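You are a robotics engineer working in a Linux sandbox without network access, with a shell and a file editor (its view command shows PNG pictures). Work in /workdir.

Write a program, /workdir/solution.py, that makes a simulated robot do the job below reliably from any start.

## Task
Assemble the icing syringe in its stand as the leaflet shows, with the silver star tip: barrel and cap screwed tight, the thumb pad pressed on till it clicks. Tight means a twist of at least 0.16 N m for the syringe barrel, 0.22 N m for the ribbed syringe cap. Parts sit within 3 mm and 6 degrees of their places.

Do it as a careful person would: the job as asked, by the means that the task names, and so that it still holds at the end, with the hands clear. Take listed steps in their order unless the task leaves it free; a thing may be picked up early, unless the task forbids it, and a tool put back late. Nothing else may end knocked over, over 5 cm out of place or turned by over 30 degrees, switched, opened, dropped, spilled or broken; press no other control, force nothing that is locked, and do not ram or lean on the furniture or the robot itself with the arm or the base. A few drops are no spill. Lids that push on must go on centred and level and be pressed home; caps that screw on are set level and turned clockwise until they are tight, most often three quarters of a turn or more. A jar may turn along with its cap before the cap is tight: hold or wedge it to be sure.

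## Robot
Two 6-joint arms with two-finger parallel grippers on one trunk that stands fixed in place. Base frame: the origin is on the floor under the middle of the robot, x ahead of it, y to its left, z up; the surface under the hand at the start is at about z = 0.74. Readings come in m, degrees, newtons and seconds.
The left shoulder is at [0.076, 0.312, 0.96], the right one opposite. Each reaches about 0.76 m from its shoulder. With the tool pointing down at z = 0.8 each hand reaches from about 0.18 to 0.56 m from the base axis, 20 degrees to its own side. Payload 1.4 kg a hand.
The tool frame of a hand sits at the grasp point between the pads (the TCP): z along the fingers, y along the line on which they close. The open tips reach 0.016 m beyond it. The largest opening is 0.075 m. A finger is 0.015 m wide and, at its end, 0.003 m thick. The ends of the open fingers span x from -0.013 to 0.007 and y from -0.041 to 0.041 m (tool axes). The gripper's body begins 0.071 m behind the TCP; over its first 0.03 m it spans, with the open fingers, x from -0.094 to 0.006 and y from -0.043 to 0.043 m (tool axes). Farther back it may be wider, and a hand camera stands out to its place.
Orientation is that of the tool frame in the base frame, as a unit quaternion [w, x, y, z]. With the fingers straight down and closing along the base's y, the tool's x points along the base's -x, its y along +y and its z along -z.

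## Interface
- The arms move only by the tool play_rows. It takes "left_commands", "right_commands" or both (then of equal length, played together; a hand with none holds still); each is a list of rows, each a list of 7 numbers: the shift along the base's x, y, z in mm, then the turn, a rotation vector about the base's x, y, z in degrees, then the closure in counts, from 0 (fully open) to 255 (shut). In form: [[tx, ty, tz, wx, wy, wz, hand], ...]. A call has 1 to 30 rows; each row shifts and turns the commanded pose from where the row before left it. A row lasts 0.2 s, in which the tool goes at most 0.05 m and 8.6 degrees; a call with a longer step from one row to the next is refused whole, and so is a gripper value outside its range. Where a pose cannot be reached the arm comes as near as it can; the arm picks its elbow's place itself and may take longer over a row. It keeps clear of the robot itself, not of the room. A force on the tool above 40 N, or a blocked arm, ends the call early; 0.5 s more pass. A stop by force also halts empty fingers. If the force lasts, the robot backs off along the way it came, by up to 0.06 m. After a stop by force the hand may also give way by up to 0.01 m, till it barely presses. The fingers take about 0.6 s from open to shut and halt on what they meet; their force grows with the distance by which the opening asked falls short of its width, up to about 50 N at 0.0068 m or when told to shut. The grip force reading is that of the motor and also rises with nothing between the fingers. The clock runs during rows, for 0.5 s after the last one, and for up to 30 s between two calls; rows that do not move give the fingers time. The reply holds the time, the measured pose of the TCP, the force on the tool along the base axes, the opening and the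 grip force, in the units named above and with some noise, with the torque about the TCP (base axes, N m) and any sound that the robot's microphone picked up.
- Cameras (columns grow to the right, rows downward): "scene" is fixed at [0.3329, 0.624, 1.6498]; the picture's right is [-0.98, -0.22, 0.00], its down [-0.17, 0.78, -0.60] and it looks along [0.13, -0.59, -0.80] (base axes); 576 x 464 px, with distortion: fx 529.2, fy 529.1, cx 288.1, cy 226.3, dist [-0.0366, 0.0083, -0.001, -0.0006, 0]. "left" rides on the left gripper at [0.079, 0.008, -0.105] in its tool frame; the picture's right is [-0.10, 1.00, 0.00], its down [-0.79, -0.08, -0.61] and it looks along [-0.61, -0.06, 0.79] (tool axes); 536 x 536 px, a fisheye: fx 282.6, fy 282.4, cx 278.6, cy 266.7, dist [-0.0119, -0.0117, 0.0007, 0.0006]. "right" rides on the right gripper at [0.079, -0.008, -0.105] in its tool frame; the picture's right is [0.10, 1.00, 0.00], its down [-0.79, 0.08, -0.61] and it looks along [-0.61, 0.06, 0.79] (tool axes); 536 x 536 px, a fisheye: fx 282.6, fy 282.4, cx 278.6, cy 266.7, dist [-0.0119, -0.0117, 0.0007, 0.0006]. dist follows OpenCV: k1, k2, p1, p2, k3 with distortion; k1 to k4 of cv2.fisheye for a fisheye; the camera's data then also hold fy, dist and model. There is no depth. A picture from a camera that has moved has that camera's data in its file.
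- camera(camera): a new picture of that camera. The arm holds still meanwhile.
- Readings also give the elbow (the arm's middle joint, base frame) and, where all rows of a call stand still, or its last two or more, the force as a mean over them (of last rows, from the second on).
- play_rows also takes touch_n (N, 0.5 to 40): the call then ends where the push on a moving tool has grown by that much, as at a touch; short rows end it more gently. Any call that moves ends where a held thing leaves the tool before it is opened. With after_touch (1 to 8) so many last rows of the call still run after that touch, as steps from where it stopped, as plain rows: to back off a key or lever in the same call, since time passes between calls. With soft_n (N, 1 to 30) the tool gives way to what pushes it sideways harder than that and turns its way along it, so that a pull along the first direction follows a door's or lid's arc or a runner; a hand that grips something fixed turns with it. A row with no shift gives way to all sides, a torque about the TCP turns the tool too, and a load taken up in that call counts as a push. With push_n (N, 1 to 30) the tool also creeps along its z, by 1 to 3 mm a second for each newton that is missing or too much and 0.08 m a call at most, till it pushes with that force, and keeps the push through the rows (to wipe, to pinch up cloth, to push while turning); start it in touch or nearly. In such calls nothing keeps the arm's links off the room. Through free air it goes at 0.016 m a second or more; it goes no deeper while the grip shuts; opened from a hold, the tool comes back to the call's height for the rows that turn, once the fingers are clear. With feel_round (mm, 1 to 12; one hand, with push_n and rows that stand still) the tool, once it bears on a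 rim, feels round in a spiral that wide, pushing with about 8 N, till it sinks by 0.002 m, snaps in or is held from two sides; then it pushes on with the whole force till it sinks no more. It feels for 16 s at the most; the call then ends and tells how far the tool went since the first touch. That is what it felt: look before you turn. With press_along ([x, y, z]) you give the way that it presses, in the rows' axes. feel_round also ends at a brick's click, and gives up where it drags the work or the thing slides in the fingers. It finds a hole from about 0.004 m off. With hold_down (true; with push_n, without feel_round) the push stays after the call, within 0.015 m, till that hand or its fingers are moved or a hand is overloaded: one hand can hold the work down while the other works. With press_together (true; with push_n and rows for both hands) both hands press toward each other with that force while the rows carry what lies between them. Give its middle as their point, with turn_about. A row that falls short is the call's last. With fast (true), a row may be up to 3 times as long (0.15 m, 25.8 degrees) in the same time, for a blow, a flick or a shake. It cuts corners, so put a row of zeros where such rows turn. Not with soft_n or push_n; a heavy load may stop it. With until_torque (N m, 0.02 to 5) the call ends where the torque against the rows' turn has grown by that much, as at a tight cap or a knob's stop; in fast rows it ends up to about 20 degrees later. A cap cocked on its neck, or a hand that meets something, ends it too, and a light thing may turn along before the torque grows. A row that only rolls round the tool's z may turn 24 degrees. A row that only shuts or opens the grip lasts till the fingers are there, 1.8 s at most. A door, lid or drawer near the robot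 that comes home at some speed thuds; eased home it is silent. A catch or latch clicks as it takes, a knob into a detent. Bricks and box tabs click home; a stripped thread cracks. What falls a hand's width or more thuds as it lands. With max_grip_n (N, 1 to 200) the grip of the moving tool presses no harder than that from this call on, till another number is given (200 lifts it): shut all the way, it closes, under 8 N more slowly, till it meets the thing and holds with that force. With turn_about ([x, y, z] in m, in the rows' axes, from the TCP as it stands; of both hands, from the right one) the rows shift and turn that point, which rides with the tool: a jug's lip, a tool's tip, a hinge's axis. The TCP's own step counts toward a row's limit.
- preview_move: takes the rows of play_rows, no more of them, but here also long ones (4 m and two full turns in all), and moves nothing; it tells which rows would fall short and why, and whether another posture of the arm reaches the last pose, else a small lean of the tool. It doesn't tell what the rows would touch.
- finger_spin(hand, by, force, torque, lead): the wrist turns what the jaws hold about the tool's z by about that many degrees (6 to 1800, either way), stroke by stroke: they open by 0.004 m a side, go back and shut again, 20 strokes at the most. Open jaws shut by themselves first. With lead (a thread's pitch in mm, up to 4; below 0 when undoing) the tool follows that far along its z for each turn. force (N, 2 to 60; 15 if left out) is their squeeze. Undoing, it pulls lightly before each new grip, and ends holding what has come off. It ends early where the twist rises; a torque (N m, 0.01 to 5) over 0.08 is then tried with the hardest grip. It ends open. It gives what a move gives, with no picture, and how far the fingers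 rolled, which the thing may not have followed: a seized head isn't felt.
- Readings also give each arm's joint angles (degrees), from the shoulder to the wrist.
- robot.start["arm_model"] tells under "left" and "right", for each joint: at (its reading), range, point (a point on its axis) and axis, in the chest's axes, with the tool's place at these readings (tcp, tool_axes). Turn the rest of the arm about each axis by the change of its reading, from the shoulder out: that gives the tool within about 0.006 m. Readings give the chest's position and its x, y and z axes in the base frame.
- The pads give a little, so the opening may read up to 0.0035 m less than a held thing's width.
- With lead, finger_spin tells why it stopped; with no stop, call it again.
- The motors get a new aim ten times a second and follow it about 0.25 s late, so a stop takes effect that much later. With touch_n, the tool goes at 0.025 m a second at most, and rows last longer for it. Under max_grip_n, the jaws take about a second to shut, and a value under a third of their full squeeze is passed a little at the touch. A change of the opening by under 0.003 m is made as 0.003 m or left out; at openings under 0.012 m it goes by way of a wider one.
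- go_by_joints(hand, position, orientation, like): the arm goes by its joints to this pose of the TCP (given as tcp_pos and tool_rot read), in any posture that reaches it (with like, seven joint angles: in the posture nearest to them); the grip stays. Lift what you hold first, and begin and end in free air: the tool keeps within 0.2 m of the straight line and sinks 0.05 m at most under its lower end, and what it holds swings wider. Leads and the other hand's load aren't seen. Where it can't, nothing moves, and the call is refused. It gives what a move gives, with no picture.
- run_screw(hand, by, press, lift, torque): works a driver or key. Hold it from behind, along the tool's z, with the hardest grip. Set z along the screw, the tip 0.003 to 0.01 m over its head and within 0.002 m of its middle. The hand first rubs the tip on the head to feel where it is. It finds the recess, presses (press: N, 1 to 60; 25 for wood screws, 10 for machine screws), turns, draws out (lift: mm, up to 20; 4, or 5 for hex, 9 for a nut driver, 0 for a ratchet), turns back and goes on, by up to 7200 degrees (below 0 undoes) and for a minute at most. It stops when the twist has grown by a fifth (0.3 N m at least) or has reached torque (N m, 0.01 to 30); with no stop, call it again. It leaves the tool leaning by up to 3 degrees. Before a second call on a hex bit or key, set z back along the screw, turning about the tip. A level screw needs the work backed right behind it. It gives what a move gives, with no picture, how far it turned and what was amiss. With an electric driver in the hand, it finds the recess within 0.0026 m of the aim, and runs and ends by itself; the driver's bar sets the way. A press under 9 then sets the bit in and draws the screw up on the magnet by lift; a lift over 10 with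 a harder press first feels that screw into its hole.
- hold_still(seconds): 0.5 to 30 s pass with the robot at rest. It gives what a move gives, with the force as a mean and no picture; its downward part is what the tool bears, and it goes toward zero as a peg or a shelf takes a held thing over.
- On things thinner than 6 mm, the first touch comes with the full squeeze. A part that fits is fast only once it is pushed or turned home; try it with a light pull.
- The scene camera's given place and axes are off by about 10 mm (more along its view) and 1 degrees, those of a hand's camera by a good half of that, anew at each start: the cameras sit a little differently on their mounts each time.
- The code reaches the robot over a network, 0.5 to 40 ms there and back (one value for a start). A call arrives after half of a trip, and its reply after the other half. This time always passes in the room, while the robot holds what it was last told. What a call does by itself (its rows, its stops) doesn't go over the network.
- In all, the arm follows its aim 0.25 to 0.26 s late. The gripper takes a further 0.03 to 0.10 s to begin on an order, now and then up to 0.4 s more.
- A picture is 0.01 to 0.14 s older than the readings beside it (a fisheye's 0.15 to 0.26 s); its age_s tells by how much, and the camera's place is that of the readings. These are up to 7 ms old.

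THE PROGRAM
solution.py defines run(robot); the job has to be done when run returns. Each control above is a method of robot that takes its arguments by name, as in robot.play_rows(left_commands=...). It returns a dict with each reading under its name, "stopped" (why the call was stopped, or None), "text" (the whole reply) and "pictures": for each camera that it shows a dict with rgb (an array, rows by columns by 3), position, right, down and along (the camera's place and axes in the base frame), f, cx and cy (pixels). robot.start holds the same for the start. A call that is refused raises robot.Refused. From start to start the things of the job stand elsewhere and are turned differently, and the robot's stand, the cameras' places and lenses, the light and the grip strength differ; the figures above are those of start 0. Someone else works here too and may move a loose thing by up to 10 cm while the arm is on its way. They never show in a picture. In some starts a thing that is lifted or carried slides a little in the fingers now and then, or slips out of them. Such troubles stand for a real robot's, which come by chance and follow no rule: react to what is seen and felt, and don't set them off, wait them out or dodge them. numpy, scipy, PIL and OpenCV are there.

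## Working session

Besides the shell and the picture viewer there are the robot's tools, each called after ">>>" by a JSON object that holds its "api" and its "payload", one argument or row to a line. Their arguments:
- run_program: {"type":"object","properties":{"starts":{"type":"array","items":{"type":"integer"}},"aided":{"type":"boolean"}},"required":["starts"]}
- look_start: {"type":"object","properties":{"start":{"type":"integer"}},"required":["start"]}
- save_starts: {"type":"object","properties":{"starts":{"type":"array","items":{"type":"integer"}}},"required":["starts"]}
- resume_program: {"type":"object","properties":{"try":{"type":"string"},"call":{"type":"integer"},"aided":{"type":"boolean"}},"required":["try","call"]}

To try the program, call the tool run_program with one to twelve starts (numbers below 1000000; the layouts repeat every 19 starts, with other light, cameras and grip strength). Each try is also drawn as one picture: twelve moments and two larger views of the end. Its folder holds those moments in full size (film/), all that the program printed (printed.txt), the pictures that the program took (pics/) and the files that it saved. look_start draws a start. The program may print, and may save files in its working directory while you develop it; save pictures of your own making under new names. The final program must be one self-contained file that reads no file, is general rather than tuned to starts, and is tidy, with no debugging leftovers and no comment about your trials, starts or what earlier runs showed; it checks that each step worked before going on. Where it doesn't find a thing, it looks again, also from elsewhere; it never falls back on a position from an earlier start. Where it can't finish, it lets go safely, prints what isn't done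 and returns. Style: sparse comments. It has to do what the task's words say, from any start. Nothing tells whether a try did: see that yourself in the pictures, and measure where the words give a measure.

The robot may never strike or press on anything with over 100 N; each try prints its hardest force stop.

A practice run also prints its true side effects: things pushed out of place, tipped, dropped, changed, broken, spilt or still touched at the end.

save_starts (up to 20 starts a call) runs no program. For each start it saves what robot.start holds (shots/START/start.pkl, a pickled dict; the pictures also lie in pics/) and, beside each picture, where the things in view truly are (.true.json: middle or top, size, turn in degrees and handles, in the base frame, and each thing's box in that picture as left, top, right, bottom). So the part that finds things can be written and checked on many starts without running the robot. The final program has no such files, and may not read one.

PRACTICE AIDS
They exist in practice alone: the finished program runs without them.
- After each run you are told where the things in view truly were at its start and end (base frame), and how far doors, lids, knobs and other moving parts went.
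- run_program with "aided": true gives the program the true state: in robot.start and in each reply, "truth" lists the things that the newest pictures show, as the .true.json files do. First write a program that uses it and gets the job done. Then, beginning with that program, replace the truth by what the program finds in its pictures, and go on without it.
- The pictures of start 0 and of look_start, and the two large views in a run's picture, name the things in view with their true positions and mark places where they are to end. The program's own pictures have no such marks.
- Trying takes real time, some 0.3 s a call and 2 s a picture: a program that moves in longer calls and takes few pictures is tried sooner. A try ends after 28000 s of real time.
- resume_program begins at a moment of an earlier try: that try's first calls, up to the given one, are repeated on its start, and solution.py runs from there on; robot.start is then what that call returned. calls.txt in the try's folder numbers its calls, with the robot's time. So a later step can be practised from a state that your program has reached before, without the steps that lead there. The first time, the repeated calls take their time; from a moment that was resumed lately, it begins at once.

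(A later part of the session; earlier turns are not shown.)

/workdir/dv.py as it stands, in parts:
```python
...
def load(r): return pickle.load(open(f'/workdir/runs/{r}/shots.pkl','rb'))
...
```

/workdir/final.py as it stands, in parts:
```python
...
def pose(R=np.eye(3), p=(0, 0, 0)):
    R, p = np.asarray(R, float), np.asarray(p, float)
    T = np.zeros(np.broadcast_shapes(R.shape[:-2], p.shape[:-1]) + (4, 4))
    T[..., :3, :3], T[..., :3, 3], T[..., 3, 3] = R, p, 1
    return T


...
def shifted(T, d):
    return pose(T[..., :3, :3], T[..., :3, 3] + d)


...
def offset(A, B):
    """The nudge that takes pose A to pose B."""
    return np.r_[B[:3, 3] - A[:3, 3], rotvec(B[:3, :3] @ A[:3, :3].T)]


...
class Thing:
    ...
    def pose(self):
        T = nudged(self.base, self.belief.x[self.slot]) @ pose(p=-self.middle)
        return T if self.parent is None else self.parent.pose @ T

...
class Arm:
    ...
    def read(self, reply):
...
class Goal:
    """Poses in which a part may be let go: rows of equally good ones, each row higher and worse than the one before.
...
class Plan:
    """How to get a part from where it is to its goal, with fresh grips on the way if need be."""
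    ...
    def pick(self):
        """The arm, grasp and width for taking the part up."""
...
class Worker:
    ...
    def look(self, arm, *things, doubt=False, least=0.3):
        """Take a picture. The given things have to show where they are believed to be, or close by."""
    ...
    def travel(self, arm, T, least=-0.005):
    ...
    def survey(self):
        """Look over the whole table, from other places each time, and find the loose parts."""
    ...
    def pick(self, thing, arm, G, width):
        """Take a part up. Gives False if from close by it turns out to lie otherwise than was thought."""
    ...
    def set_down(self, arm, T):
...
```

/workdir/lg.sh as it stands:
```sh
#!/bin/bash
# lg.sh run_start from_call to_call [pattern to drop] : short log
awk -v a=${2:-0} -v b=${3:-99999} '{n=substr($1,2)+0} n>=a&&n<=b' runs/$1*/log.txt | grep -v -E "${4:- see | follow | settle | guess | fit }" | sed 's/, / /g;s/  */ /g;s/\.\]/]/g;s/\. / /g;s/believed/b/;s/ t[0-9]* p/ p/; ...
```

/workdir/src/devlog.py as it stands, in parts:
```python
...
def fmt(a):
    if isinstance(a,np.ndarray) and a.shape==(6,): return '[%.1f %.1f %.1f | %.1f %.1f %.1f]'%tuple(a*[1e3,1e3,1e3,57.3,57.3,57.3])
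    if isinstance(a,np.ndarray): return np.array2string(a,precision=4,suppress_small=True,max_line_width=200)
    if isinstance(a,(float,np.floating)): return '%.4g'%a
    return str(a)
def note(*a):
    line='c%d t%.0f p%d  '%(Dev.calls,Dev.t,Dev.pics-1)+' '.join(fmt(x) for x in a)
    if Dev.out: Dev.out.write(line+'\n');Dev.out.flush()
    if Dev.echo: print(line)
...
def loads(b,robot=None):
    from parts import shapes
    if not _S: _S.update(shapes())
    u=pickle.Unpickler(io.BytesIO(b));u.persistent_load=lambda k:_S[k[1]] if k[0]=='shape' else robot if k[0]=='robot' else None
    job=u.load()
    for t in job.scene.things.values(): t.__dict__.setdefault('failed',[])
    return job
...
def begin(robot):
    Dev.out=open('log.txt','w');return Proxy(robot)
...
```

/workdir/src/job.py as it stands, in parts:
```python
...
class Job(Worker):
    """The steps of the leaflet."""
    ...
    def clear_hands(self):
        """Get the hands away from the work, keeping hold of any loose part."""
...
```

```bash
cd /workdir && for d in runs/04[4-9]_* runs/05*; do [ -f $d/log.txt ] && { echo -n "${d#runs/} "; sed -n '/checkpoint roll/,/checkpoint plunger/p' $d/log.txt | grep -E "   gap |in hand|pick roll" | sed -E 's/.*pick roll (\w)\w+ [0-9.]+ beta ([0-9]+).*\[(.*)\]/\1 b\2/; s/.*   gap ([0-9.]+) [0-9.]+ ([0-9.]+)/\1 F\2/; s/.*in hand.*gap ([0-9.]+).*/> \1 ;/' | tr '\n' ' '; echo; }; done; grep -n -B3 -A6 "^29[01]" runs/052_start77/calls.txt | cut -c1-200 | head -30
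```

```text
044_start0 l b24 0.0266 F4.7 > 0.0264 ; 
044_start3 l b24 0.0282 F2.3 > 0.0245 ; 
044_start4 l b24 0.0281 F2.3 > 0.0252 ; 
044_start5 l b36 0.0267 F8.2 > 0.0261 ; 
044_start6 l b36 l b36 0.0281 F3.3 > 0.0241 ; 
044_start7 l b120 0.0282 F2.6 > 0.0253 ; 
045_start5 
046_start11 
046_start16 
046_start5 
047_start0 l b24 0.0262 F9.8 > 0.0252 ; 
047_start11 l b24 0.0268 F5 > 0.0268 ; 
047_start12 l b24 l b24 0.0286 F3.2 > 0.0255 ; 
047_start13 l b24 0.0286 F1.6 > 0.0256 ; 
047_start17 l b108 0.0271 F11.6 > 0.0258 ; 
047_start18 l b24 0.0276 F9.2 > 0.0255 ; 
047_start6 l b36 0.0281 F9 > 0.0271 ; 
047_start8 l b24 0.028 F1.8 > 0.0253 ; 
048_start19 l b24 0.0286 F8.7 > 0.0274 ; 
048_start21 l b24 0.027 F9.9 > 0.0252 ; 
048_start22 l b24 0.0276 F5.5 > 0.0272 ; 
048_start26 l b108 0.0281 F2.3 > 0.0252 ; 
048_start31 
048_start32 l b24 0.027 F5.1 > 0.0267 ; 
048_start33 l b108 0.0278 F2.2 > 0.0247 ; 
048_start34 l b120 0.0274 F8.9 > 0.0255 ; 
048_start36 l b108 0.0281 F2.4 > 0.0252 ; 
048_start37 l b24 0.0272 F11.3 > 0.0258 ; 
050_start50 l b24 0.0273 F6.5 > 0.0267 ; 
050_start51 l b24 0.0275 F14.1 > 0.025 ; 
050_start52 l b108 0.0279 F2.1 > 0.0246 ; 
050_start53 
050_start54 l b24 0.0275 F6.3 > 0.0271 ; 
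050_start55 l b108 0.0267 F7.3 > 0.0258 ; 
050_start56 l b24 0.0275 F6.6 > 0.0267 ; 
050_start57 l b24 0.0284 F2.3 > 0.0253 ; 
050_start58 l b24 0.0277 F6.7 > 0.0271 ; 
050_start69 l b24 0.0274 F6.9 > 0.0267 ; 
051_start59 l b24 0.0272 F4.5 > 0.0269 ; 
051_start60 l b24 0.0275 F6 > 0.0272 ; 
051_start61 l b24 0.0267 F5.4 > 0.0265 ; 
051_start62 l b36 0.028 F1.8 > 0.0252 ; 
051_start63 l b36 0.0275 F5.8 > 0.0269 ; 
051_start64 l b108 0.0283 F1.6 > 0.0255 ; 
051_start65 l b24 0.027 F4.2 > 0.027 ; 
051_start66 l b36 0.0274 F6.4 > 0.027 ; 
051_start67 l b36 0.0275 F5.5 > 0.0271 ; 
051_start72 l b120 0.0278 F2.8 > 0.0256 ; 
052_start73 l b24 0.0274 F6 > 0.027 ; 
052_start74 l b108 0.0272 F4.2 > 0.027 ; l b60 0.0265 F13 > 0.0253 ; 
052_start75 l b24 0.0284 F2.2 > 0.0252 ; 
052_start76 l b24 0.027 F8.9 > 0.0253 ; 
052_start77 l b24 0.027 F12.2 > 0.0231 ; 
052_start78 l b24 0.0273 F5.8 > 0.027 ; 
052_start79 l b24 0.0275 F5.2 > 0.027 ; 
052_start80 l b24 0.0276 F6.2 > 0.027 ; 
052_start81 l b36 0.0259 F5.3 > 0.0259 ; 
052_start82 l b36 0.0266 F9.5 > 0.0259 ; 
287-287 485.0 s camera
288-288 487.2 s play_rows
289-289 487.2 s camera
290:290 489.3 s play_rows
291:291 491.8 s play_rows
292-292 491.8 s camera
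293-293 499.8 s play_rows
294-294 500.9 s play_rows
295-295 500.9 s camera
296-296 503.9 s play_rows
297-297 503.9 s camera
```

```bash
cd /workdir && for d in runs/03[1-9]* runs/040* runs/041*; do grep -H "held thing" $d/log.txt 2>/dev/null | cut -c1-230 | head -3; done | head -14; echo; for d in runs/040_start*; do echo $d; sed -n '/checkpoint roll/,/checkpoint plunger/p' $d/log.txt | grep -E "   gap |in hand|TEXT" | cut -c1-150 | head -5; done | head -40
```

```text
runs/038_start9/log.txt:c107 t176 p36     TEXT play_rows stopped in row 8 (left hand): the held thing left the tool; the commanded pose is now the measured one stopped in row 8 (left hand): the held thing left the tool; the comman
runs/039_start1/log.txt:c268 t460 p64     TEXT play_rows stopped in row 1 (left hand): the held thing left the tool; the commanded pose is now the measured one stopped in row 1 (left hand): the held thing left the tool; the comman
runs/039_start9/log.txt:c596 t911 p130     TEXT play_rows stopped in row 1 (left hand): the held thing left the tool; the commanded pose is now the measured one stopped in row 1 (left hand): the held thing left the tool; the comma
runs/039_start9/log.txt:c633 t994 p142     TEXT play_rows stopped in row 1 (left hand): the held thing left the tool; the commanded pose is now the measured one stopped in row 1 (left hand): the held thing left the tool; the comma
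runs/039_start9/log.txt:c672 t1078 p155     TEXT play_rows stopped in row 1 (left hand): the held thing left the tool; the commanded pose is now the measured one stopped in row 1 (left hand): the held thing left the tool; the comm

runs/040_start14
runs/040_start3
runs/040_start8
c256 t448 p57    gap 0.0262 0.032 7.2
c258 t450 p58    in hand [2.9 0.3 -0.0 | -0.4 0.6 0.0] gap 0.0257
runs/040_start9
```

```bash
cd /workdir && cat > t39.py <<'EOF'
import sys,glob,pickle
sys.path[:0]=['/workdir/src']
from devlog import *
from job import *
for r in sys.argv[1:]:
    out=[]
    for f in sorted(glob.glob('runs/%s/st/*.pkl'%r))[55:]:
        b,side,pic,truth=pickle.load(open(f,'rb'));job=loads(b)
        for a in job.scene.arms:
            if a.held and a.held.name=='roll': out.append('%.1f/%.1f'%(a.gap*1e3,a.reply[a.side+'_grasp_force']))
    print(r,' '.join(out))
EOF
python t39.py 052_start7{3,4,5,6,7,8,9} 052_start8{0,1,2} 051_start6{2,4} 050_start5{1,2}
```

```text
052_start73 27.0/4.1 27.0/3.9 27.0/3.8 27.0/3.6
052_start74 27.0/3.5 27.0/3.6 27.0/3.2 27.0/3.3 27.0/3.5 27.0/3.0 27.0/3.6 27.0/3.1 27.0/3.0 27.0/3.0 27.0/3.0 27.0/3.0 27.0/3.0 27.0/3.9 27.0/3.0 27.0/3.5 27.0/3.3 27.0/3.4 27.0/3.1 27.0/3.1 25.5/5.2 25.5/5.3 25.5/5.3 25.5/4.8 25.5/4.8 25.5/5.0 25.5/5.1 25.5/4.6 25.5/4.6 25.5/5.2 25.5/5.5 25.7/5.0 25.7/5.2 25.5/4.6 25.5/5.4 25.5/4.3 25.7/5.4 25.5/4.9 25.5/4.8 25.5/4.5 25.7/5.3 25.5/4.7 25.5/5.0 25.5/4.6 25.7/4.9 25.5/4.9 25.5/4.9 25.5/5.0 25.5/5.4 25.5/5.6 25.5/5.1 25.5/5.5 25.5/5.0 25.5/4.9 25.5/4.4 25.5/4.4 25.5/4.4 25.5/4.4 25.5/4.4 25.5/4.4 25.5/5.9 25.5/6.0 25.3/5.5 25.3/5.8 25.3/5.9 25.3/5.4
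052_start75 25.2/5.7 25.2/5.8 25.2/5.6 25.2/5.6
052_start76 25.3/6.6 25.3/6.0 25.3/6.0 25.3/5.9
052_start77 23.1/6.1 23.1/6.2 23.1/5.8 23.1/6.4
052_start78 27.0/4.3 27.0/3.5 27.0/3.4 27.0/3.3
052_start79 27.0/3.7 27.0/2.9 27.0/3.2 27.0/3.8
052_start80 27.0/3.2 27.0/3.5 27.0/3.6 27.0/4.2
052_start81 25.9/5.8 25.9/5.2 25.9/5.3 25.9/5.2
052_start82 25.9/5.6 25.9/5.9 25.9/6.0 25.9/6.0
051_start62 25.2/5.7 25.2/5.2 25.2/5.3 25.2/5.5
051_start64 25.5/5.8 25.5/5.6 25.5/6.2 25.5/5.1
050_start51 25.0/7.4 25.0/7.4 25.0/6.9 25.0/8.1
050_start52 24.6/6.4 24.6/5.8 24.6/5.6 24.6/6.8
```

```bash
cd /workdir && cat > solution.py <<'EOF'
import sys,os
os.environ['OMP_NUM_THREADS']=os.environ['OPENBLAS_NUM_THREADS']='1'
sys.path[:0]=['/workdir/src']
from devlog import *
from job import *
import job,work
def run(robot):
    robot=begin(robot);w=Job(robot);w.survey();roll=w.scene['roll']
    plain=Arm.set_gap
    def state(arm): return '%.1f/%.1f'%(arm.gap*1e3,arm.reply[arm.side+'_grasp_force'])
    for mode in [(0.0285,3),(0,1),(0,2),(0.028,200),(0.0275,3),(0,2.5)]:
        out=[]
        def set_gap(self,gap,newtons=200):
            if gap==0: plain(self,*mode);out.append(state(self))
            else: plain(self,gap,newtons)
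        Arm.set_gap=set_gap
        try:
            T0=roll.pose.copy()
            arm,G,width=Plan(w.scene,roll,Goal(T0[None],0.03)).pick()
            if not w.pick(roll,arm,G,width): continue
            out.append(state(arm));H=inv(arm.pose)@roll.pose
            here=arm.pose
            for d in ([-0.03,-0.05,0.06],[0,0,0]):
                w.travel(arm,shifted(here,d));out.append(state(arm))
            w.look(arm,roll);out.append(fmt(offset(H,inv(arm.pose)@roll.pose)))
            w.set_down(arm,T0)
        except Stuck as e:
            out.append(str(e));w.clear_hands()
            for arm in w.scene.arms:
                with suppress(Stuck):
                    if arm.held: out.append(state(arm));w.set_down(arm,T0)
        note('MODE',mode,*out)
EOF
```

```text
(no output)
```

>>> {"api": "run_program", "payload": {
  "starts": [77,52,51,75,81,76],
  "aided": true
}}

```text
start 77: the program crashed; ended at 49 s after 22 calls; force stops 0; side effects: none; picture: runs/053_start77/film.png
truly, at the start (base frame, m): syringe stand middle [0.507, 0.015, 0.782], turned -179.0 degrees; six-sided syringe nose middle [0.573, 0.199, 0.765], turned 12.0 degrees; collared star tip middle [0.477, 0.221, 0.776], turned 9.0 degrees; chilled buttercream roll middle [0.562, 0.369, 0.781], turned -111.0 degrees; syringe plunger middle [0.515, -0.355, 0.792], turned 176.0 degrees; winged finger grip middle [0.559, -0.204, 0.754], turned -79.0 degrees; syringe barrel middle [0.46, 0.32, 0.772], turned 109.0 degrees; ribbed syringe cap middle [0.522, -0.3, 0.758], turned -90.0 degrees; thumb pad middle [0.59, -0.324, 0.76], turned -45.0 degrees; collared plain tip middle [0.522, 0.237, 0.781], turned -90.0 degrees
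truly, at the end (base frame, m): syringe stand middle [0.507, 0.015, 0.782], turned -179.0 degrees; six-sided syringe nose middle [0.573, 0.199, 0.765], turned 12.0 degrees; collared star tip middle [0.477, 0.221, 0.776], turned 9.0 degrees; chilled buttercream roll middle [0.562, 0.369, 0.781], turned -111.0 degrees; syringe plunger middle [0.515, -0.355, 0.792], turned 176.0 degrees; winged finger grip middle [0.559, -0.204, 0.754], turned -79.0 degrees; syringe barrel middle [0.46, 0.32, 0.772], turned 109.0 degrees; ribbed syringe cap middle [0.522, -0.3, 0.758], turned -90.0 degrees; thumb pad middle [0.59, -0.324, 0.76], turned -45.0 degrees; collared plain tip middle [0.522, 0.237, 0.781], turned -90.0 degrees
Traceback (most recent call last):
  File "solution.py", line 19, in run
    arm,G,width=Plan(w.scene,roll,Goal(T0[None],0.03)).pick()
                ~~~~^^^^^^^^^^^^^^^^^^^^^^^^^^^^^^^^^^
  File "/workdir/src/grasp.py", line 123, in __init__
    self.value = {arm: np.concatenate([self.to_goal(arm, self.G[i], self.width[i], self.MARGIN)[0] for i in batches])
                                       ~~~~~~~~~~~~^^^^^^^^^^^^^^^^^^^^^^^^^^^^^^^^^^^^^^^^^^^^
  File "/workdir/src/grasp.py", line 139, in to_goal
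    higher = poses[0, 2, 3] - goal.poses[0, 0, 2, 3]
             ~~~~~^^^^^^^^^
IndexError: too many indices for array: array is 2-dimensional, but 3 were indexed

start 52: the program crashed; ended at 49 s after 22 calls; force stops 0; side effects: none; picture: runs/053_start52/film.png
truly, at the start (base frame, m): syringe stand middle [0.533, 0.01, 0.782], turned -1.0 degrees; six-sided syringe nose middle [0.438, 0.228, 0.761], turned 60.0 degrees; collared star tip middle [0.482, 0.143, 0.776], turned -132.0 degrees; chilled buttercream roll middle [0.63, 0.347, 0.756], turned 91.0 degrees; syringe plunger middle [0.499, -0.12, 0.792], turned 22.0 degrees; winged finger grip middle [0.522, -0.203, 0.754], turned -30.0 degrees; syringe barrel middle [0.487, 0.379, 0.772], turned -46.0 degrees; ribbed syringe cap middle [0.514, -0.322, 0.758], turned 139.0 degrees; thumb pad middle [0.563, -0.396, 0.76], turned 170.0 degrees; collared plain tip middle [0.522, 0.237, 0.781], turned -90.0 degrees
truly, at the end (base frame, m): syringe stand middle [0.533, 0.01, 0.782], turned -1.0 degrees; six-sided syringe nose middle [0.438, 0.228, 0.761], turned 60.0 degrees; collared star tip middle [0.482, 0.143, 0.776], turned -132.0 degrees; chilled buttercream roll middle [0.63, 0.347, 0.756], turned 91.0 degrees; syringe plunger middle [0.499, -0.12, 0.792], turned 22.0 degrees; winged finger grip middle [0.522, -0.203, 0.754], turned -30.0 degrees; syringe barrel middle [0.487, 0.379, 0.772], turned -46.0 degrees; ribbed syringe cap middle [0.514, -0.322, 0.758], turned 139.0 degrees; thumb pad middle [0.563, -0.396, 0.76], turned 170.0 degrees; collared plain tip middle [0.522, 0.237, 0.781], turned -90.0 degrees
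Traceback (most recent call last):
  File "solution.py", line 19, in run
    arm,G,width=Plan(w.scene,roll,Goal(T0[None],0.03)).pick()
                ~~~~^^^^^^^^^^^^^^^^^^^^^^^^^^^^^^^^^^
  File "/workdir/src/grasp.py", line 123, in __init__
    self.value = {arm: np.concatenate([self.to_goal(arm, self.G[i], self.width[i], self.MARGIN)[0] for i in batches])
                                       ~~~~~~~~~~~~^^^^^^^^^^^^^^^^^^^^^^^^^^^^^^^^^^^^^^^^^^^^
  File "/workdir/src/grasp.py", line 139, in to_goal
    higher = poses[0, 2, 3] - goal.poses[0, 0, 2, 3]
             ~~~~~^^^^^^^^^
IndexError: too many indices for array: array is 2-dimensional, but 3 were indexed

start 51: the program crashed; ended at 50 s after 22 calls; force stops 0; side effects: none; picture: runs/053_start51/film.png
truly, at the start (base frame, m): syringe stand middle [0.502, 0.077, 0.782], turned 85.0 degrees; six-sided syringe nose middle [0.591, 0.27, 0.765], turned -168.0 degrees; collared star tip middle [0.619, 0.198, 0.749], turned -128.0 degrees; chilled buttercream roll middle [0.466, 0.479, 0.781], turned -60.0 degrees; syringe plunger middle [0.379, 0.275, 0.751], turned 79.0 degrees; winged finger grip middle [0.45, -0.058, 0.754], turned -86.0 degrees; syringe barrel middle [0.55, 0.456, 0.772], turned 139.0 degrees; ribbed syringe cap middle [0.534, -0.236, 0.758], turned -22.0 degrees; thumb pad middle [0.545, -0.314, 0.751], turned -28.0 degrees; collared plain tip middle [0.522, 0.337, 0.781], turned -90.0 degrees; syringe parts board middle [0.522, 0.1, 0.763], turned -90.0 degrees
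truly, at the end (base frame, m): syringe stand middle [0.502, 0.077, 0.782], turned 85.0 degrees; six-sided syringe nose middle [0.591, 0.27, 0.765], turned -168.0 degrees; collared star tip middle [0.619, 0.198, 0.749], turned -128.0 degrees; chilled buttercream roll middle [0.466, 0.479, 0.781], turned -60.0 degrees; syringe plunger middle [0.379, 0.275, 0.751], turned 79.0 degrees; winged finger grip middle [0.45, -0.058, 0.754], turned -86.0 degrees; syringe barrel middle [0.55, 0.456, 0.772], turned 139.0 degrees; ribbed syringe cap middle [0.534, -0.236, 0.758], turned -22.0 degrees; thumb pad middle [0.545, -0.314, 0.751], turned -28.0 degrees; collared plain tip middle [0.522, 0.337, 0.781], turned -90.0 degrees
Traceback (most recent call last):
  File "solution.py", line 19, in run
    arm,G,width=Plan(w.scene,roll,Goal(T0[None],0.03)).pick()
                ~~~~^^^^^^^^^^^^^^^^^^^^^^^^^^^^^^^^^^
  File "/workdir/src/grasp.py", line 123, in __init__
    self.value = {arm: np.concatenate([self.to_goal(arm, self.G[i], self.width[i], self.MARGIN)[0] for i in batches])
                                       ~~~~~~~~~~~~^^^^^^^^^^^^^^^^^^^^^^^^^^^^^^^^^^^^^^^^^^^^
  File "/workdir/src/grasp.py", line 139, in to_goal
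    higher = poses[0, 2, 3] - goal.poses[0, 0, 2, 3]
             ~~~~~^^^^^^^^^
IndexError: too many indices for array: array is 2-dimensional, but 3 were indexed

start 75: the program crashed; ended at 48 s after 22 calls; force stops 0; side effects: none; picture: runs/053_start75/film.png
truly, at the start (base frame, m): syringe stand middle [0.522, -0.1, 0.782], turned -90.0 degrees; six-sided syringe nose middle [0.587, 0.155, 0.765], turned -6.0 degrees; collared star tip middle [0.44, 0.271, 0.766], turned 25.0 degrees; chilled buttercream roll middle [0.542, 0.275, 0.781], turned 146.0 degrees; syringe plunger middle [0.554, -0.208, 0.792], turned -110.0 degrees; winged finger grip middle [0.487, -0.259, 0.754], turned -81.0 degrees; syringe barrel middle [0.507, 0.199, 0.772], turned -169.0 degrees; ribbed syringe cap middle [0.486, -0.373, 0.758], turned -112.0 degrees; thumb pad middle [0.59, -0.478, 0.76], turned -127.0 degrees; collared plain tip middle [0.522, 0.137, 0.781], turned -90.0 degrees
truly, at the end (base frame, m): syringe stand middle [0.522, -0.1, 0.782], turned -90.0 degrees; six-sided syringe nose middle [0.587, 0.155, 0.765], turned -6.0 degrees; collared star tip middle [0.44, 0.271, 0.766], turned 25.0 degrees; chilled buttercream roll middle [0.542, 0.275, 0.781], turned 146.0 degrees; syringe plunger middle [0.554, -0.208, 0.792], turned -110.0 degrees; winged finger grip middle [0.487, -0.259, 0.754], turned -81.0 degrees; syringe barrel middle [0.507, 0.199, 0.772], turned -169.0 degrees; ribbed syringe cap middle [0.486, -0.373, 0.758], turned -112.0 degrees; thumb pad middle [0.59, -0.478, 0.76], turned -127.0 degrees; collared plain tip middle [0.522, 0.137, 0.781], turned -90.0 degrees
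Traceback (most recent call last):
  File "solution.py", line 19, in run
    arm,G,width=Plan(w.scene,roll,Goal(T0[None],0.03)).pick()
                ~~~~^^^^^^^^^^^^^^^^^^^^^^^^^^^^^^^^^^
  File "/workdir/src/grasp.py", line 123, in __init__
    self.value = {arm: np.concatenate([self.to_goal(arm, self.G[i], self.width[i], self.MARGIN)[0] for i in batches])
                                       ~~~~~~~~~~~~^^^^^^^^^^^^^^^^^^^^^^^^^^^^^^^^^^^^^^^^^^^^
  File "/workdir/src/grasp.py", line 139, in to_goal
    higher = poses[0, 2, 3] - goal.poses[0, 0, 2, 3]
             ~~~~~^^^^^^^^^
IndexError: too many indices for array: array is 2-dimensional, but 3 were indexed

start 81: the program crashed; ended at 51 s after 22 calls; force stops 0; side effects: none; picture: runs/053_start81/film.png
truly, at the start (base frame, m): syringe stand middle [0.587, -0.005, 0.782], turned 83.0 degrees; six-sided syringe nose middle [0.522, 0.115, 0.765], turned -90.0 degrees; collared star tip middle [0.476, 0.062, 0.776], turned -38.0 degrees; chilled buttercream roll middle [0.589, 0.328, 0.781], turned 180.0 degrees; syringe plunger middle [0.552, -0.108, 0.792], turned -43.0 degrees; winged finger grip middle [0.459, -0.202, 0.754], turned 128.0 degrees; syringe barrel middle [0.503, 0.381, 0.772], turned -112.0 degrees; ribbed syringe cap middle [0.581, -0.349, 0.758], turned 88.0 degrees; thumb pad middle [0.522, -0.372, 0.76], turned -90.0 degrees; syringe parts board middle [0.522, 0.0, 0.763], turned -90.0 degrees; collared plain tip middle [0.522, 0.237, 0.781], turned -90.0 degrees
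truly, at the end (base frame, m): syringe stand middle [0.587, -0.005, 0.782], turned 83.0 degrees; six-sided syringe nose middle [0.522, 0.115, 0.765], turned -90.0 degrees; collared star tip middle [0.476, 0.062, 0.776], turned -38.0 degrees; chilled buttercream roll middle [0.589, 0.328, 0.781], turned 180.0 degrees; syringe plunger middle [0.552, -0.108, 0.792], turned -43.0 degrees; winged finger grip middle [0.459, -0.202, 0.754], turned 128.0 degrees; syringe barrel middle [0.503, 0.381, 0.772], turned -112.0 degrees; ribbed syringe cap middle [0.581, -0.349, 0.758], turned 88.0 degrees; thumb pad middle [0.522, -0.372, 0.76], turned -90.0 degrees; collared plain tip middle [0.522, 0.237, 0.781], turned -90.0 degrees
Traceback (most recent call last):
  File "solution.py", line 19, in run
    arm,G,width=Plan(w.scene,roll,Goal(T0[None],0.03)).pick()
                ~~~~^^^^^^^^^^^^^^^^^^^^^^^^^^^^^^^^^^
  File "/workdir/src/grasp.py", line 123, in __init__
    self.value = {arm: np.concatenate([self.to_goal(arm, self.G[i], self.width[i], self.MARGIN)[0] for i in batches])
                                       ~~~~~~~~~~~~^^^^^^^^^^^^^^^^^^^^^^^^^^^^^^^^^^^^^^^^^^^^
  File "/workdir/src/grasp.py", line 139, in to_goal
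    higher = poses[0, 2, 3] - goal.poses[0, 0, 2, 3]
             ~~~~~^^^^^^^^^
IndexError: too many indices for array: array is 2-dimensional, but 3 were indexed

start 76: the program crashed; ended at 48 s after 22 calls; force stops 0; side effects: none; picture: runs/053_start76/film.png
truly, at the start (base frame, m): syringe stand middle [0.522, 0.05, 0.782], turned -90.0 degrees; six-sided syringe nose middle [0.465, 0.177, 0.765], turned 93.0 degrees; collared star tip middle [0.477, 0.259, 0.776], turned -77.0 degrees; chilled buttercream roll middle [0.458, 0.329, 0.781], turned 102.0 degrees; syringe plunger middle [0.573, -0.052, 0.792], turned 80.0 degrees; winged finger grip middle [0.579, -0.148, 0.754], turned -88.0 degrees; syringe barrel middle [0.555, 0.341, 0.772], turned 132.0 degrees; ribbed syringe cap middle [0.494, -0.171, 0.758], turned -167.0 degrees; thumb pad middle [0.632, -0.308, 0.75], turned 34.0 degrees; collared plain tip middle [0.522, 0.287, 0.781], turned -90.0 degrees
truly, at the end (base frame, m): syringe stand middle [0.522, 0.05, 0.782], turned -90.0 degrees; six-sided syringe nose middle [0.465, 0.177, 0.765], turned 93.0 degrees; collared star tip middle [0.477, 0.259, 0.776], turned -77.0 degrees; chilled buttercream roll middle [0.458, 0.329, 0.781], turned 102.0 degrees; syringe plunger middle [0.573, -0.052, 0.792], turned 80.0 degrees; winged finger grip middle [0.579, -0.148, 0.754], turned -88.0 degrees; syringe barrel middle [0.555, 0.341, 0.772], turned 132.0 degrees; ribbed syringe cap middle [0.494, -0.171, 0.758], turned -167.0 degrees; thumb pad middle [0.632, -0.308, 0.75], turned 34.0 degrees; collared plain tip middle [0.522, 0.287, 0.781], turned -90.0 degrees
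Traceback (most recent call last):
  File "solution.py", line 19, in run
    arm,G,width=Plan(w.scene,roll,Goal(T0[None],0.03)).pick()
                ~~~~^^^^^^^^^^^^^^^^^^^^^^^^^^^^^^^^^^
  File "/workdir/src/grasp.py", line 123, in __init__
    self.value = {arm: np.concatenate([self.to_goal(arm, self.G[i], self.width[i], self.MARGIN)[0] for i in batches])
                                       ~~~~~~~~~~~~^^^^^^^^^^^^^^^^^^^^^^^^^^^^^^^^^^^^^^^^^^^^
  File "/workdir/src/grasp.py", line 139, in to_goal
    higher = poses[0, 2, 3] - goal.poses[0, 0, 2, 3]
             ~~~~~^^^^^^^^^
IndexError: too many indices for array: array is 2-dimensional, but 3 were indexed
```

```bash
cd /workdir && sed -i 's/Goal(T0\[None\],0.03)/Goal(T0[None,None],0.03)/' solution.py && cp solution.py x_grip.py
```

```text
(no output)
```

>>> {"api": "run_program", "payload": {
  "starts": [77,52,51],
  "aided": true
}}

```text
start 77: the program ran to its end; ended at 275 s after 169 calls; force stops 0; side effects: syringe cream broken; picture: runs/054_start77/film.png
truly, at the start (base frame, m): syringe stand middle [0.507, 0.015, 0.782], turned -179.0 degrees; six-sided syringe nose middle [0.573, 0.199, 0.765], turned 12.0 degrees; collared star tip middle [0.477, 0.221, 0.776], turned 9.0 degrees; chilled buttercream roll middle [0.562, 0.369, 0.781], turned -111.0 degrees; syringe plunger middle [0.515, -0.355, 0.792], turned 176.0 degrees; winged finger grip middle [0.559, -0.204, 0.754], turned -79.0 degrees; syringe barrel middle [0.46, 0.32, 0.772], turned 109.0 degrees; ribbed syringe cap middle [0.522, -0.3, 0.758], turned -90.0 degrees; thumb pad middle [0.59, -0.324, 0.76], turned -45.0 degrees; collared plain tip middle [0.522, 0.237, 0.781], turned -90.0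 degrees
truly, at the end (base frame, m): syringe stand middle [0.507, 0.015, 0.782], turned -179.0 degrees; six-sided syringe nose middle [0.573, 0.199, 0.765], turned 12.0 degrees; collared star tip middle [0.477, 0.221, 0.776], turned 9.0 degrees; chilled buttercream roll middle [0.559, 0.362, 0.781], turned -113.0 degrees; syringe plunger middle [0.515, -0.355, 0.792], turned 176.0 degrees; winged finger grip middle [0.559, -0.204, 0.754], turned -79.0 degrees; syringe barrel middle [0.458, 0.322, 0.772], turned 116.0 degrees; ribbed syringe cap middle [0.522, -0.3, 0.758], turned -90.0 degrees; thumb pad middle [0.59, -0.324, 0.76], turned -45.0 degrees; collared plain tip middle [0.522, 0.237, 0.78], turned -90.0 degrees; syringe parts board middle [0.522, 0.0, 0.763], turned -90.0 degrees

start 52: the program ran to its end; ended at 178 s after 87 calls; force stops 0; side effects: syringe cream broken; picture: runs/054_start52/film.png
truly, at the start (base frame, m): syringe stand middle [0.533, 0.01, 0.782], turned -1.0 degrees; six-sided syringe nose middle [0.438, 0.228, 0.761], turned 60.0 degrees; collared star tip middle [0.482, 0.143, 0.776], turned -132.0 degrees; chilled buttercream roll middle [0.63, 0.347, 0.756], turned 91.0 degrees; syringe plunger middle [0.499, -0.12, 0.792], turned 22.0 degrees; winged finger grip middle [0.522, -0.203, 0.754], turned -30.0 degrees; syringe barrel middle [0.487, 0.379, 0.772], turned -46.0 degrees; ribbed syringe cap middle [0.514, -0.322, 0.758], turned 139.0 degrees; thumb pad middle [0.563, -0.396, 0.76], turned 170.0 degrees; collared plain tip middle [0.522, 0.237, 0.781], turned -90.0 degrees
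truly, at the end (base frame, m): syringe stand middle [0.533, 0.01, 0.782], turned -1.0 degrees; six-sided syringe nose middle [0.438, 0.228, 0.761], turned 60.0 degrees; collared star tip middle [0.482, 0.143, 0.776], turned -132.0 degrees; chilled buttercream roll middle [0.63, 0.345, 0.756], turned 91.0 degrees; syringe plunger middle [0.499, -0.12, 0.792], turned 22.0 degrees; winged finger grip middle [0.522, -0.203, 0.754], turned -30.0 degrees; syringe barrel middle [0.487, 0.379, 0.772], turned -46.0 degrees; ribbed syringe cap middle [0.514, -0.322, 0.758], turned 139.0 degrees; thumb pad middle [0.563, -0.396, 0.76], turned 170.0 degrees; collared plain tip middle [0.522, 0.237, 0.781], turned -90.0 degrees; syringe parts board middle [0.522, 0.0, 0.763], turned -90.0 degrees

start 51: the program ran to its end; ended at 247 s after 159 calls; force stops 0; side effects: syringe cream broken; picture: runs/054_start51/film.png
truly, at the start (base frame, m): syringe stand middle [0.502, 0.077, 0.782], turned 85.0 degrees; six-sided syringe nose middle [0.591, 0.27, 0.765], turned -168.0 degrees; collared star tip middle [0.619, 0.198, 0.749], turned -128.0 degrees; chilled buttercream roll middle [0.466, 0.479, 0.781], turned -60.0 degrees; syringe plunger middle [0.379, 0.275, 0.751], turned 79.0 degrees; winged finger grip middle [0.45, -0.058, 0.754], turned -86.0 degrees; syringe barrel middle [0.55, 0.456, 0.772], turned 139.0 degrees; ribbed syringe cap middle [0.534, -0.236, 0.758], turned -22.0 degrees; thumb pad middle [0.545, -0.314, 0.751], turned -28.0 degrees; collared plain tip middle [0.522, 0.337, 0.781], turned -90.0 degrees; syringe parts board middle [0.522, 0.1, 0.763], turned -90.0 degrees
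truly, at the end (base frame, m): syringe stand middle [0.502, 0.077, 0.782], turned 85.0 degrees; six-sided syringe nose middle [0.591, 0.27, 0.765], turned -168.0 degrees; collared star tip middle [0.619, 0.198, 0.749], turned -128.0 degrees; chilled buttercream roll middle [0.462, 0.481, 0.781], turned -62.0 degrees; syringe plunger middle [0.379, 0.275, 0.751], turned 79.0 degrees; winged finger grip middle [0.45, -0.058, 0.754], turned -86.0 degrees; syringe barrel middle [0.55, 0.456, 0.772], turned 139.0 degrees; ribbed syringe cap middle [0.534, -0.236, 0.758], turned -22.0 degrees; thumb pad middle [0.545, -0.314, 0.751], turned -28.0 degrees; collared plain tip middle [0.522, 0.337, 0.78], turned -90.0 degrees; syringe parts board middle [0.522, 0.1, 0.763], turned -90.0 degrees
```

```bash
cd /workdir && grep -hE "MODE|TEXT" runs/054_*/log.txt | cut -c1-170
```

```text
c49 t97 p19  MODE (0.0285, 3) 28.8/2.3 28.8/1.7 28.8/1.7 28.8/1.5 [0.0 -0.0 -0.0 | 0.0 -0.0 0.1]
c70 t124 p27  MODE (0, 1) 29.8/0.8 29.8/1.0 29.8/0.8 29.8/1.0 [0.0 0.0 -0.1 | -0.0 -0.0 0.1]
c92 t152 p35  MODE (0, 2) 30.4/1.9 25.9/6.3 22.1/10.8 21.4/6.7 [2.8 -0.2 7.0 | 0.2 0.3 0.3]
c123 t195 p44  MODE (0.028, 200) 27.8/0.2 the roll is not where it was 27.8/0.1
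c141 t222 p47  MODE (0.0275, 3) 21.1/16.5 the fingers did not get hold of the roll
c159 t247 p50  MODE (0, 2.5) 21.8/19.2 the fingers did not get hold of the roll
c30 t77 p14     TEXT play_rows stopped in row 1 (left hand): the held thing left the tool; the commanded pose is now the measured one stopped in row 1 (left hand): the he
c43 t98 p17  MODE (0.0285, 3) 28.3/0.0 the roll is not where it was 28.3/0.1
c63 t134 p21  MODE (0.028, 200) the roll is not where it was 46.3/0.0
c75 t155 p23  MODE (0.0275, 3) the roll is not where it was 46.3/0.0
c87 t178 p25  MODE (0, 2.5) the roll is not where it was 46.3/0.1
c45 t95 p20  MODE (0.0285, 3) 28.1/0.2 28.3/0.3 28.3/0.5 28.3/0.7 [0.1 0.0 0.5 | -0.0 -0.1 0.0]
c72 t130 p28  MODE (0, 1) 25.7/2.0 25.7/1.4 25.7/2.2 25.7/1.8 [1.1 0.0 2.8 | 0.0 -0.4 0.0]
c93 t161 p36  MODE (0, 2) 23.4/5.7 23.1/5.0 23.1/5.9 23.1/5.5 [0.0 0.0 -0.1 | 0.0 -0.1 0.1]
c124 t207 p45  MODE (0.028, 200) 28.3/0.5 the roll is not where it was 28.3/0.1
c148 t243 p53  MODE (0.0275, 3) 26.8/1.9 26.5/0.7 26.5/0.6 26.5/1.1 [-0.0 -0.0 0.1 | 0.0 0.1 0.1]
c169 t275 p61  MODE (0, 2.5) 24.4/4.1 24.4/4.0 24.4/3.9 24.4/3.7 [0.0 0.0 0.0 | -0.1 0.1 0.0]
```

```bash
cd /workdir && python - <<'EOF'
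s=open('x_grip.py').read()
s=s.replace("for mode in [(0.0285,3),(0,1),(0,2),(0.028,200),(0.0275,3),(0,2.5)]:","for mode in [(0.0335,0.0302,0.0268)]*4:")
s=s.replace("if gap==0: plain(self,*mode);out.append(state(self))","if gap==0:\n                for g in mode: plain(self,g);out.append(state(self))")
open('solution.py','w').write(s)
EOF
N=70 W=170 ./lg.sh 052_start74 255 345 "follow|settle|fit |guess|see "
```

```text
c256 p55 TIGHT barrel 3.03 0.61 0.08
c258 p56 watch stand 0.8248 332.6
c258 p56 CHECK barrel 0.5324 472.6 0 [-0.3 0.3 -0.1 | 0.2 0.0 0.0] barrel true [ 0 0 132] tilt 0 b [-0.4 -0.0 131.9]
c258 p56 DONE barrel barrel true [ 0 0 132] tilt 0 b [-0.1 -0.1 132.0]
c258 p56 === checkpoint roll
c258 p56 pick roll left 3.392 beta 108 [-0.0095 0 0.0029]
c263 p57 watch roll 0.8028 192.6
c265 p58 watch roll 0.7315 204.2
c267 p59 watch roll 0.6725 208.6
c268 p59 gap 0.0272 0.032 4.2
c270 p60 watch roll 0.7409 126
c270 p60 in hand [-0.2 -0.1 -0.1 | 0.1 -0.1 -0.0] gap 0.027 up 0.02868
c270 p60 place True 2.603
c273 p61 watch roll 0.5458 127
c273 p61 watch stand 0.6511 53.09
c278 p62 watch roll 0.5494 127
c278 p62 watch stand 0.649 49.77
c279 p62 above [0.3 -0.1 3.2 | -0.1 -0.2 -0.0] roll true [ -1 0 219] tilt 179 b [0.5 -0.0 220.2]
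c280 p62 landed [-0.8 1.0 -6.6 | 1.1 0.8 -0.1] roll true [ -1 0 210] tilt 179 b [-0.0 0.4 210.4]
c281 p62 lowered 0.1744 [-0.8 1.2 -2.8 | 0.8 0.2 0.1] 0.4 roll true [ -2 1 202] tilt 179 b [-0.4 0.8 202.5]
c282 p62 lowered 0.1694 [-0.6 1.3 -2.3 | 0.5 -0.1 -0.1] 0.8 roll true [ -2 1 197] tilt 179 b [-0.4 1.1 198.1]
c283 p62 lowered 0.1644 [-1.9 -0.0 -2.7 | 0.3 0.3 -0.1] 0.7 roll true [ -2 0 192] tilt 179 b [-1.5 -0.2 192.7]
c284 p62 lowered 0.16 [2.9 -0.5 -0.4 | -0.4 -0.9 0.1] 0.3 roll true [ 1 -1 190] tilt 178 b [2.7 -0.2 190.6]
c286 p63 watch roll 0.7164 154.8
c286 p63 RETRY roll [-11.6 -24.2 26.3 | -40.5 21.8 0.3]
c288 p64 watch roll 0.7217 154.8
c288 p64 watch stand 0.512 60.5
c288 p64 STUCK the roll does not go in
c312 p72 found leaflet 0.9113 [ 0.6081 -0.3021 0.7444] 
c312 p72 found stand 0.9377 [ 0.2718 -0.0344 0.74 ] err [-3 -1 0] tilt 0 true 0
c312 p72 found grip 1.366 [ 0.4003 -0.2294 0.7494] err [-3 -2 0] tilt 1 true 0
c312 p72 found pad 1.268 [ 0.4949 -0.4226 0.7495] err [-4 -3 -1] tilt 3 true 0
c312 p72 found cap 1.221 [ 0.536 -0.263 0.7496] err [-3 -3 0] tilt 2 true 0
c312 p72 found plunger 1.109 [ 0.4996 -0.1957 0.7501] err [-3 -3 0] tilt 1 true 0
c312 p72 place True 2.79
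c314 p73 watch roll 0.7673 153.9
c314 p73 watch stand 1.19 139.3
c320 p74 watch roll 0.7749 152.9
c320 p74 watch stand 1.2 137.7
c331 p74 above [0.4 -0.7 4.2 | -0.3 -0.6 -0.1] roll true [ 8 14 211] tilt 130 b [0.2 -0.5 221.2]
c332 p74 landed [-0.7 0.3 -6.1 | 0.8 0.7 -0.2] roll true [ 10 17 206] tilt 117 b [-0.1 -0.1 210.9]
c333 p74 lowered 0.1749 [0.1 2.0 0.5 | 0.3 0.1 0.2] 0.8 roll true [ 9 19 204] tilt 107 b [0.3 1.8 206.4]
c334 p74 lowered 0.1699 [-1.9 -0.6 1.9 | -0.1 0.2 -0.2] 3 roll true [ 10 19 204] tilt 100 b [-1.7 -0.6 202.8]
c335 p74 lowered 0.1649 [0.9 -0.2 2.7 | -0.3 -0.0 0.0] 3.4 roll true [ 11 18 204] tilt 90 b [1.0 -0.0 198.6]
c336 p75 watch roll 0.6278 145
c338 p76 watch roll 0.595 139
c338 p76 wriggled [-6.3 2.3 10.4 | 0.8 1.1 -0.1] roll true [ 7 17 205] tilt 71 b [-5.6 2.2 206.3]
c338 p76 RETRY roll [-6.3 2.3 15.3 | 0.8 1.1 -0.1]
c340 p77 watch roll 0.678 142
c340 p77 watch stand 1.181 123
c342 p78 watch roll 0.7435 131
c342 p78 watch stand 1.197 146.7
```

>>> {"api": "run_program", "payload": {
  "starts": [77,52,51,74],
  "aided": true
}}

```text
start 77: the program ran to its end; ended at 222 s after 130 calls; force stops 0; side effects: none; picture: runs/055_start77/film.png
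truly, at the start (base frame, m): syringe stand middle [0.507, 0.015, 0.782], turned -179.0 degrees; six-sided syringe nose middle [0.573, 0.199, 0.765], turned 12.0 degrees; collared star tip middle [0.477, 0.221, 0.776], turned 9.0 degrees; chilled buttercream roll middle [0.562, 0.369, 0.781], turned -111.0 degrees; syringe plunger middle [0.515, -0.355, 0.792], turned 176.0 degrees; winged finger grip middle [0.559, -0.204, 0.754], turned -79.0 degrees; syringe barrel middle [0.46, 0.32, 0.772], turned 109.0 degrees; ribbed syringe cap middle [0.522, -0.3, 0.758], turned -90.0 degrees; thumb pad middle [0.59, -0.324, 0.76], turned -45.0 degrees; collared plain tip middle [0.522, 0.237, 0.781], turned -90.0 degrees
truly, at the end (base frame, m): syringe stand middle [0.507, 0.015, 0.782], turned -179.0 degrees; six-sided syringe nose middle [0.573, 0.199, 0.765], turned 12.0 degrees; collared star tip middle [0.477, 0.221, 0.776], turned 9.0 degrees; chilled buttercream roll middle [0.564, 0.371, 0.781], turned -109.0 degrees; syringe plunger middle [0.515, -0.355, 0.792], turned 176.0 degrees; winged finger grip middle [0.559, -0.204, 0.754], turned -79.0 degrees; syringe barrel middle [0.458, 0.322, 0.772], turned 116.0 degrees; ribbed syringe cap middle [0.522, -0.3, 0.758], turned -90.0 degrees; thumb pad middle [0.59, -0.324, 0.76], turned -45.0 degrees; collared plain tip middle [0.522, 0.237, 0.78], turned -90.0 degrees; syringe parts board middle [0.522, 0.0, 0.763], turned -90.0 degrees

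start 52: the program ran to its end; ended at 206 s after 127 calls; force stops 0; side effects: none; picture: runs/055_start52/film.png
truly, at the start (base frame, m): syringe stand middle [0.533, 0.01, 0.782], turned -1.0 degrees; six-sided syringe nose middle [0.438, 0.228, 0.761], turned 60.0 degrees; collared star tip middle [0.482, 0.143, 0.776], turned -132.0 degrees; chilled buttercream roll middle [0.63, 0.347, 0.756], turned 91.0 degrees; syringe plunger middle [0.499, -0.12, 0.792], turned 22.0 degrees; winged finger grip middle [0.522, -0.203, 0.754], turned -30.0 degrees; syringe barrel middle [0.487, 0.379, 0.772], turned -46.0 degrees; ribbed syringe cap middle [0.514, -0.322, 0.758], turned 139.0 degrees; thumb pad middle [0.563, -0.396, 0.76], turned 170.0 degrees; collared plain tip middle [0.522, 0.237, 0.781], turned -90.0 degrees
truly, at the end (base frame, m): syringe stand middle [0.533, 0.01, 0.782], turned -1.0 degrees; six-sided syringe nose middle [0.438, 0.228, 0.761], turned 60.0 degrees; collared star tip middle [0.482, 0.143, 0.776], turned -132.0 degrees; chilled buttercream roll middle [0.625, 0.338, 0.756], turned 88.0 degrees; syringe plunger middle [0.499, -0.12, 0.792], turned 22.0 degrees; winged finger grip middle [0.522, -0.203, 0.754], turned -30.0 degrees; syringe barrel middle [0.487, 0.379, 0.772], turned -46.0 degrees; ribbed syringe cap middle [0.514, -0.322, 0.758], turned 139.0 degrees; thumb pad middle [0.563, -0.396, 0.76], turned 170.0 degrees; collared plain tip middle [0.522, 0.237, 0.781], turned -90.0 degrees; syringe parts board middle [0.522, 0.0, 0.763], turned -90.0 degrees

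start 51: the program ran to its end; ended at 239 s after 142 calls; force stops 0; side effects: syringe cream broken; picture: runs/055_start51/film.png
truly, at the start (base frame, m): syringe stand middle [0.502, 0.077, 0.782], turned 85.0 degrees; six-sided syringe nose middle [0.591, 0.27, 0.765], turned -168.0 degrees; collared star tip middle [0.619, 0.198, 0.749], turned -128.0 degrees; chilled buttercream roll middle [0.466, 0.479, 0.781], turned -60.0 degrees; syringe plunger middle [0.379, 0.275, 0.751], turned 79.0 degrees; winged finger grip middle [0.45, -0.058, 0.754], turned -86.0 degrees; syringe barrel middle [0.55, 0.456, 0.772], turned 139.0 degrees; ribbed syringe cap middle [0.534, -0.236, 0.758], turned -22.0 degrees; thumb pad middle [0.545, -0.314, 0.751], turned -28.0 degrees; collared plain tip middle [0.522, 0.337, 0.781], turned -90.0 degrees; syringe parts board middle [0.522, 0.1, 0.763], turned -90.0 degrees
truly, at the end (base frame, m): syringe stand middle [0.502, 0.077, 0.782], turned 85.0 degrees; six-sided syringe nose middle [0.591, 0.27, 0.765], turned -168.0 degrees; collared star tip middle [0.619, 0.198, 0.749], turned -128.0 degrees; chilled buttercream roll middle [0.465, 0.482, 0.781], turned -56.0 degrees; syringe plunger middle [0.379, 0.275, 0.751], turned 79.0 degrees; winged finger grip middle [0.45, -0.058, 0.754], turned -86.0 degrees; syringe barrel middle [0.55, 0.456, 0.772], turned 139.0 degrees; ribbed syringe cap middle [0.534, -0.236, 0.758], turned -22.0 degrees; collared plain tip middle [0.522, 0.337, 0.78], turned -90.0 degrees; syringe parts board middle [0.522, 0.1, 0.763], turned -90.0 degrees

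start 74: the program ran to its end; ended at 203 s after 125 calls; force stops 0; side effects: none; picture: runs/055_start74/film.png
truly, at the start (base frame, m): syringe stand middle [0.559, 0.056, 0.78], turned -47.0 degrees; six-sided syringe nose middle [0.408, 0.12, 0.765], turned -11.0 degrees; collared star tip middle [0.392, 0.271, 0.766], turned -6.0 degrees; chilled buttercream roll middle [0.588, 0.312, 0.756], turned -90.0 degrees; syringe plunger middle [0.502, -0.193, 0.792], turned -31.0 degrees; winged finger grip middle [0.403, -0.227, 0.754], turned 103.0 degrees; syringe barrel middle [0.461, 0.378, 0.768], turned 129.0 degrees; ribbed syringe cap middle [0.539, -0.26, 0.758], turned 160.0 degrees; thumb pad middle [0.499, -0.42, 0.76], turned 73.0 degrees; collared plain tip middle [0.472, 0.187, 0.781], turned -90.0 degrees; syringe parts board middle [0.472, -0.05, 0.763], turned -90.0 degrees
truly, at the end (base frame, m): syringe stand middle [0.559, 0.056, 0.78], turned -47.0 degrees; six-sided syringe nose middle [0.408, 0.12, 0.765], turned -11.0 degrees; collared star tip middle [0.392, 0.271, 0.766], turned -6.0 degrees; chilled buttercream roll middle [0.587, 0.311, 0.756], turned -93.0 degrees; syringe plunger middle [0.502, -0.193, 0.792], turned -31.0 degrees; winged finger grip middle [0.403, -0.227, 0.754], turned 103.0 degrees; syringe barrel middle [0.461, 0.378, 0.768], turned 129.0 degrees; ribbed syringe cap middle [0.539, -0.26, 0.758], turned 160.0 degrees; thumb pad middle [0.499, -0.42, 0.76], turned 73.0 degrees; collared plain tip middle [0.472, 0.187, 0.781], turned -90.0 degrees; syringe parts board middle [0.472, -0.05, 0.763], turned -90.0 degrees
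```

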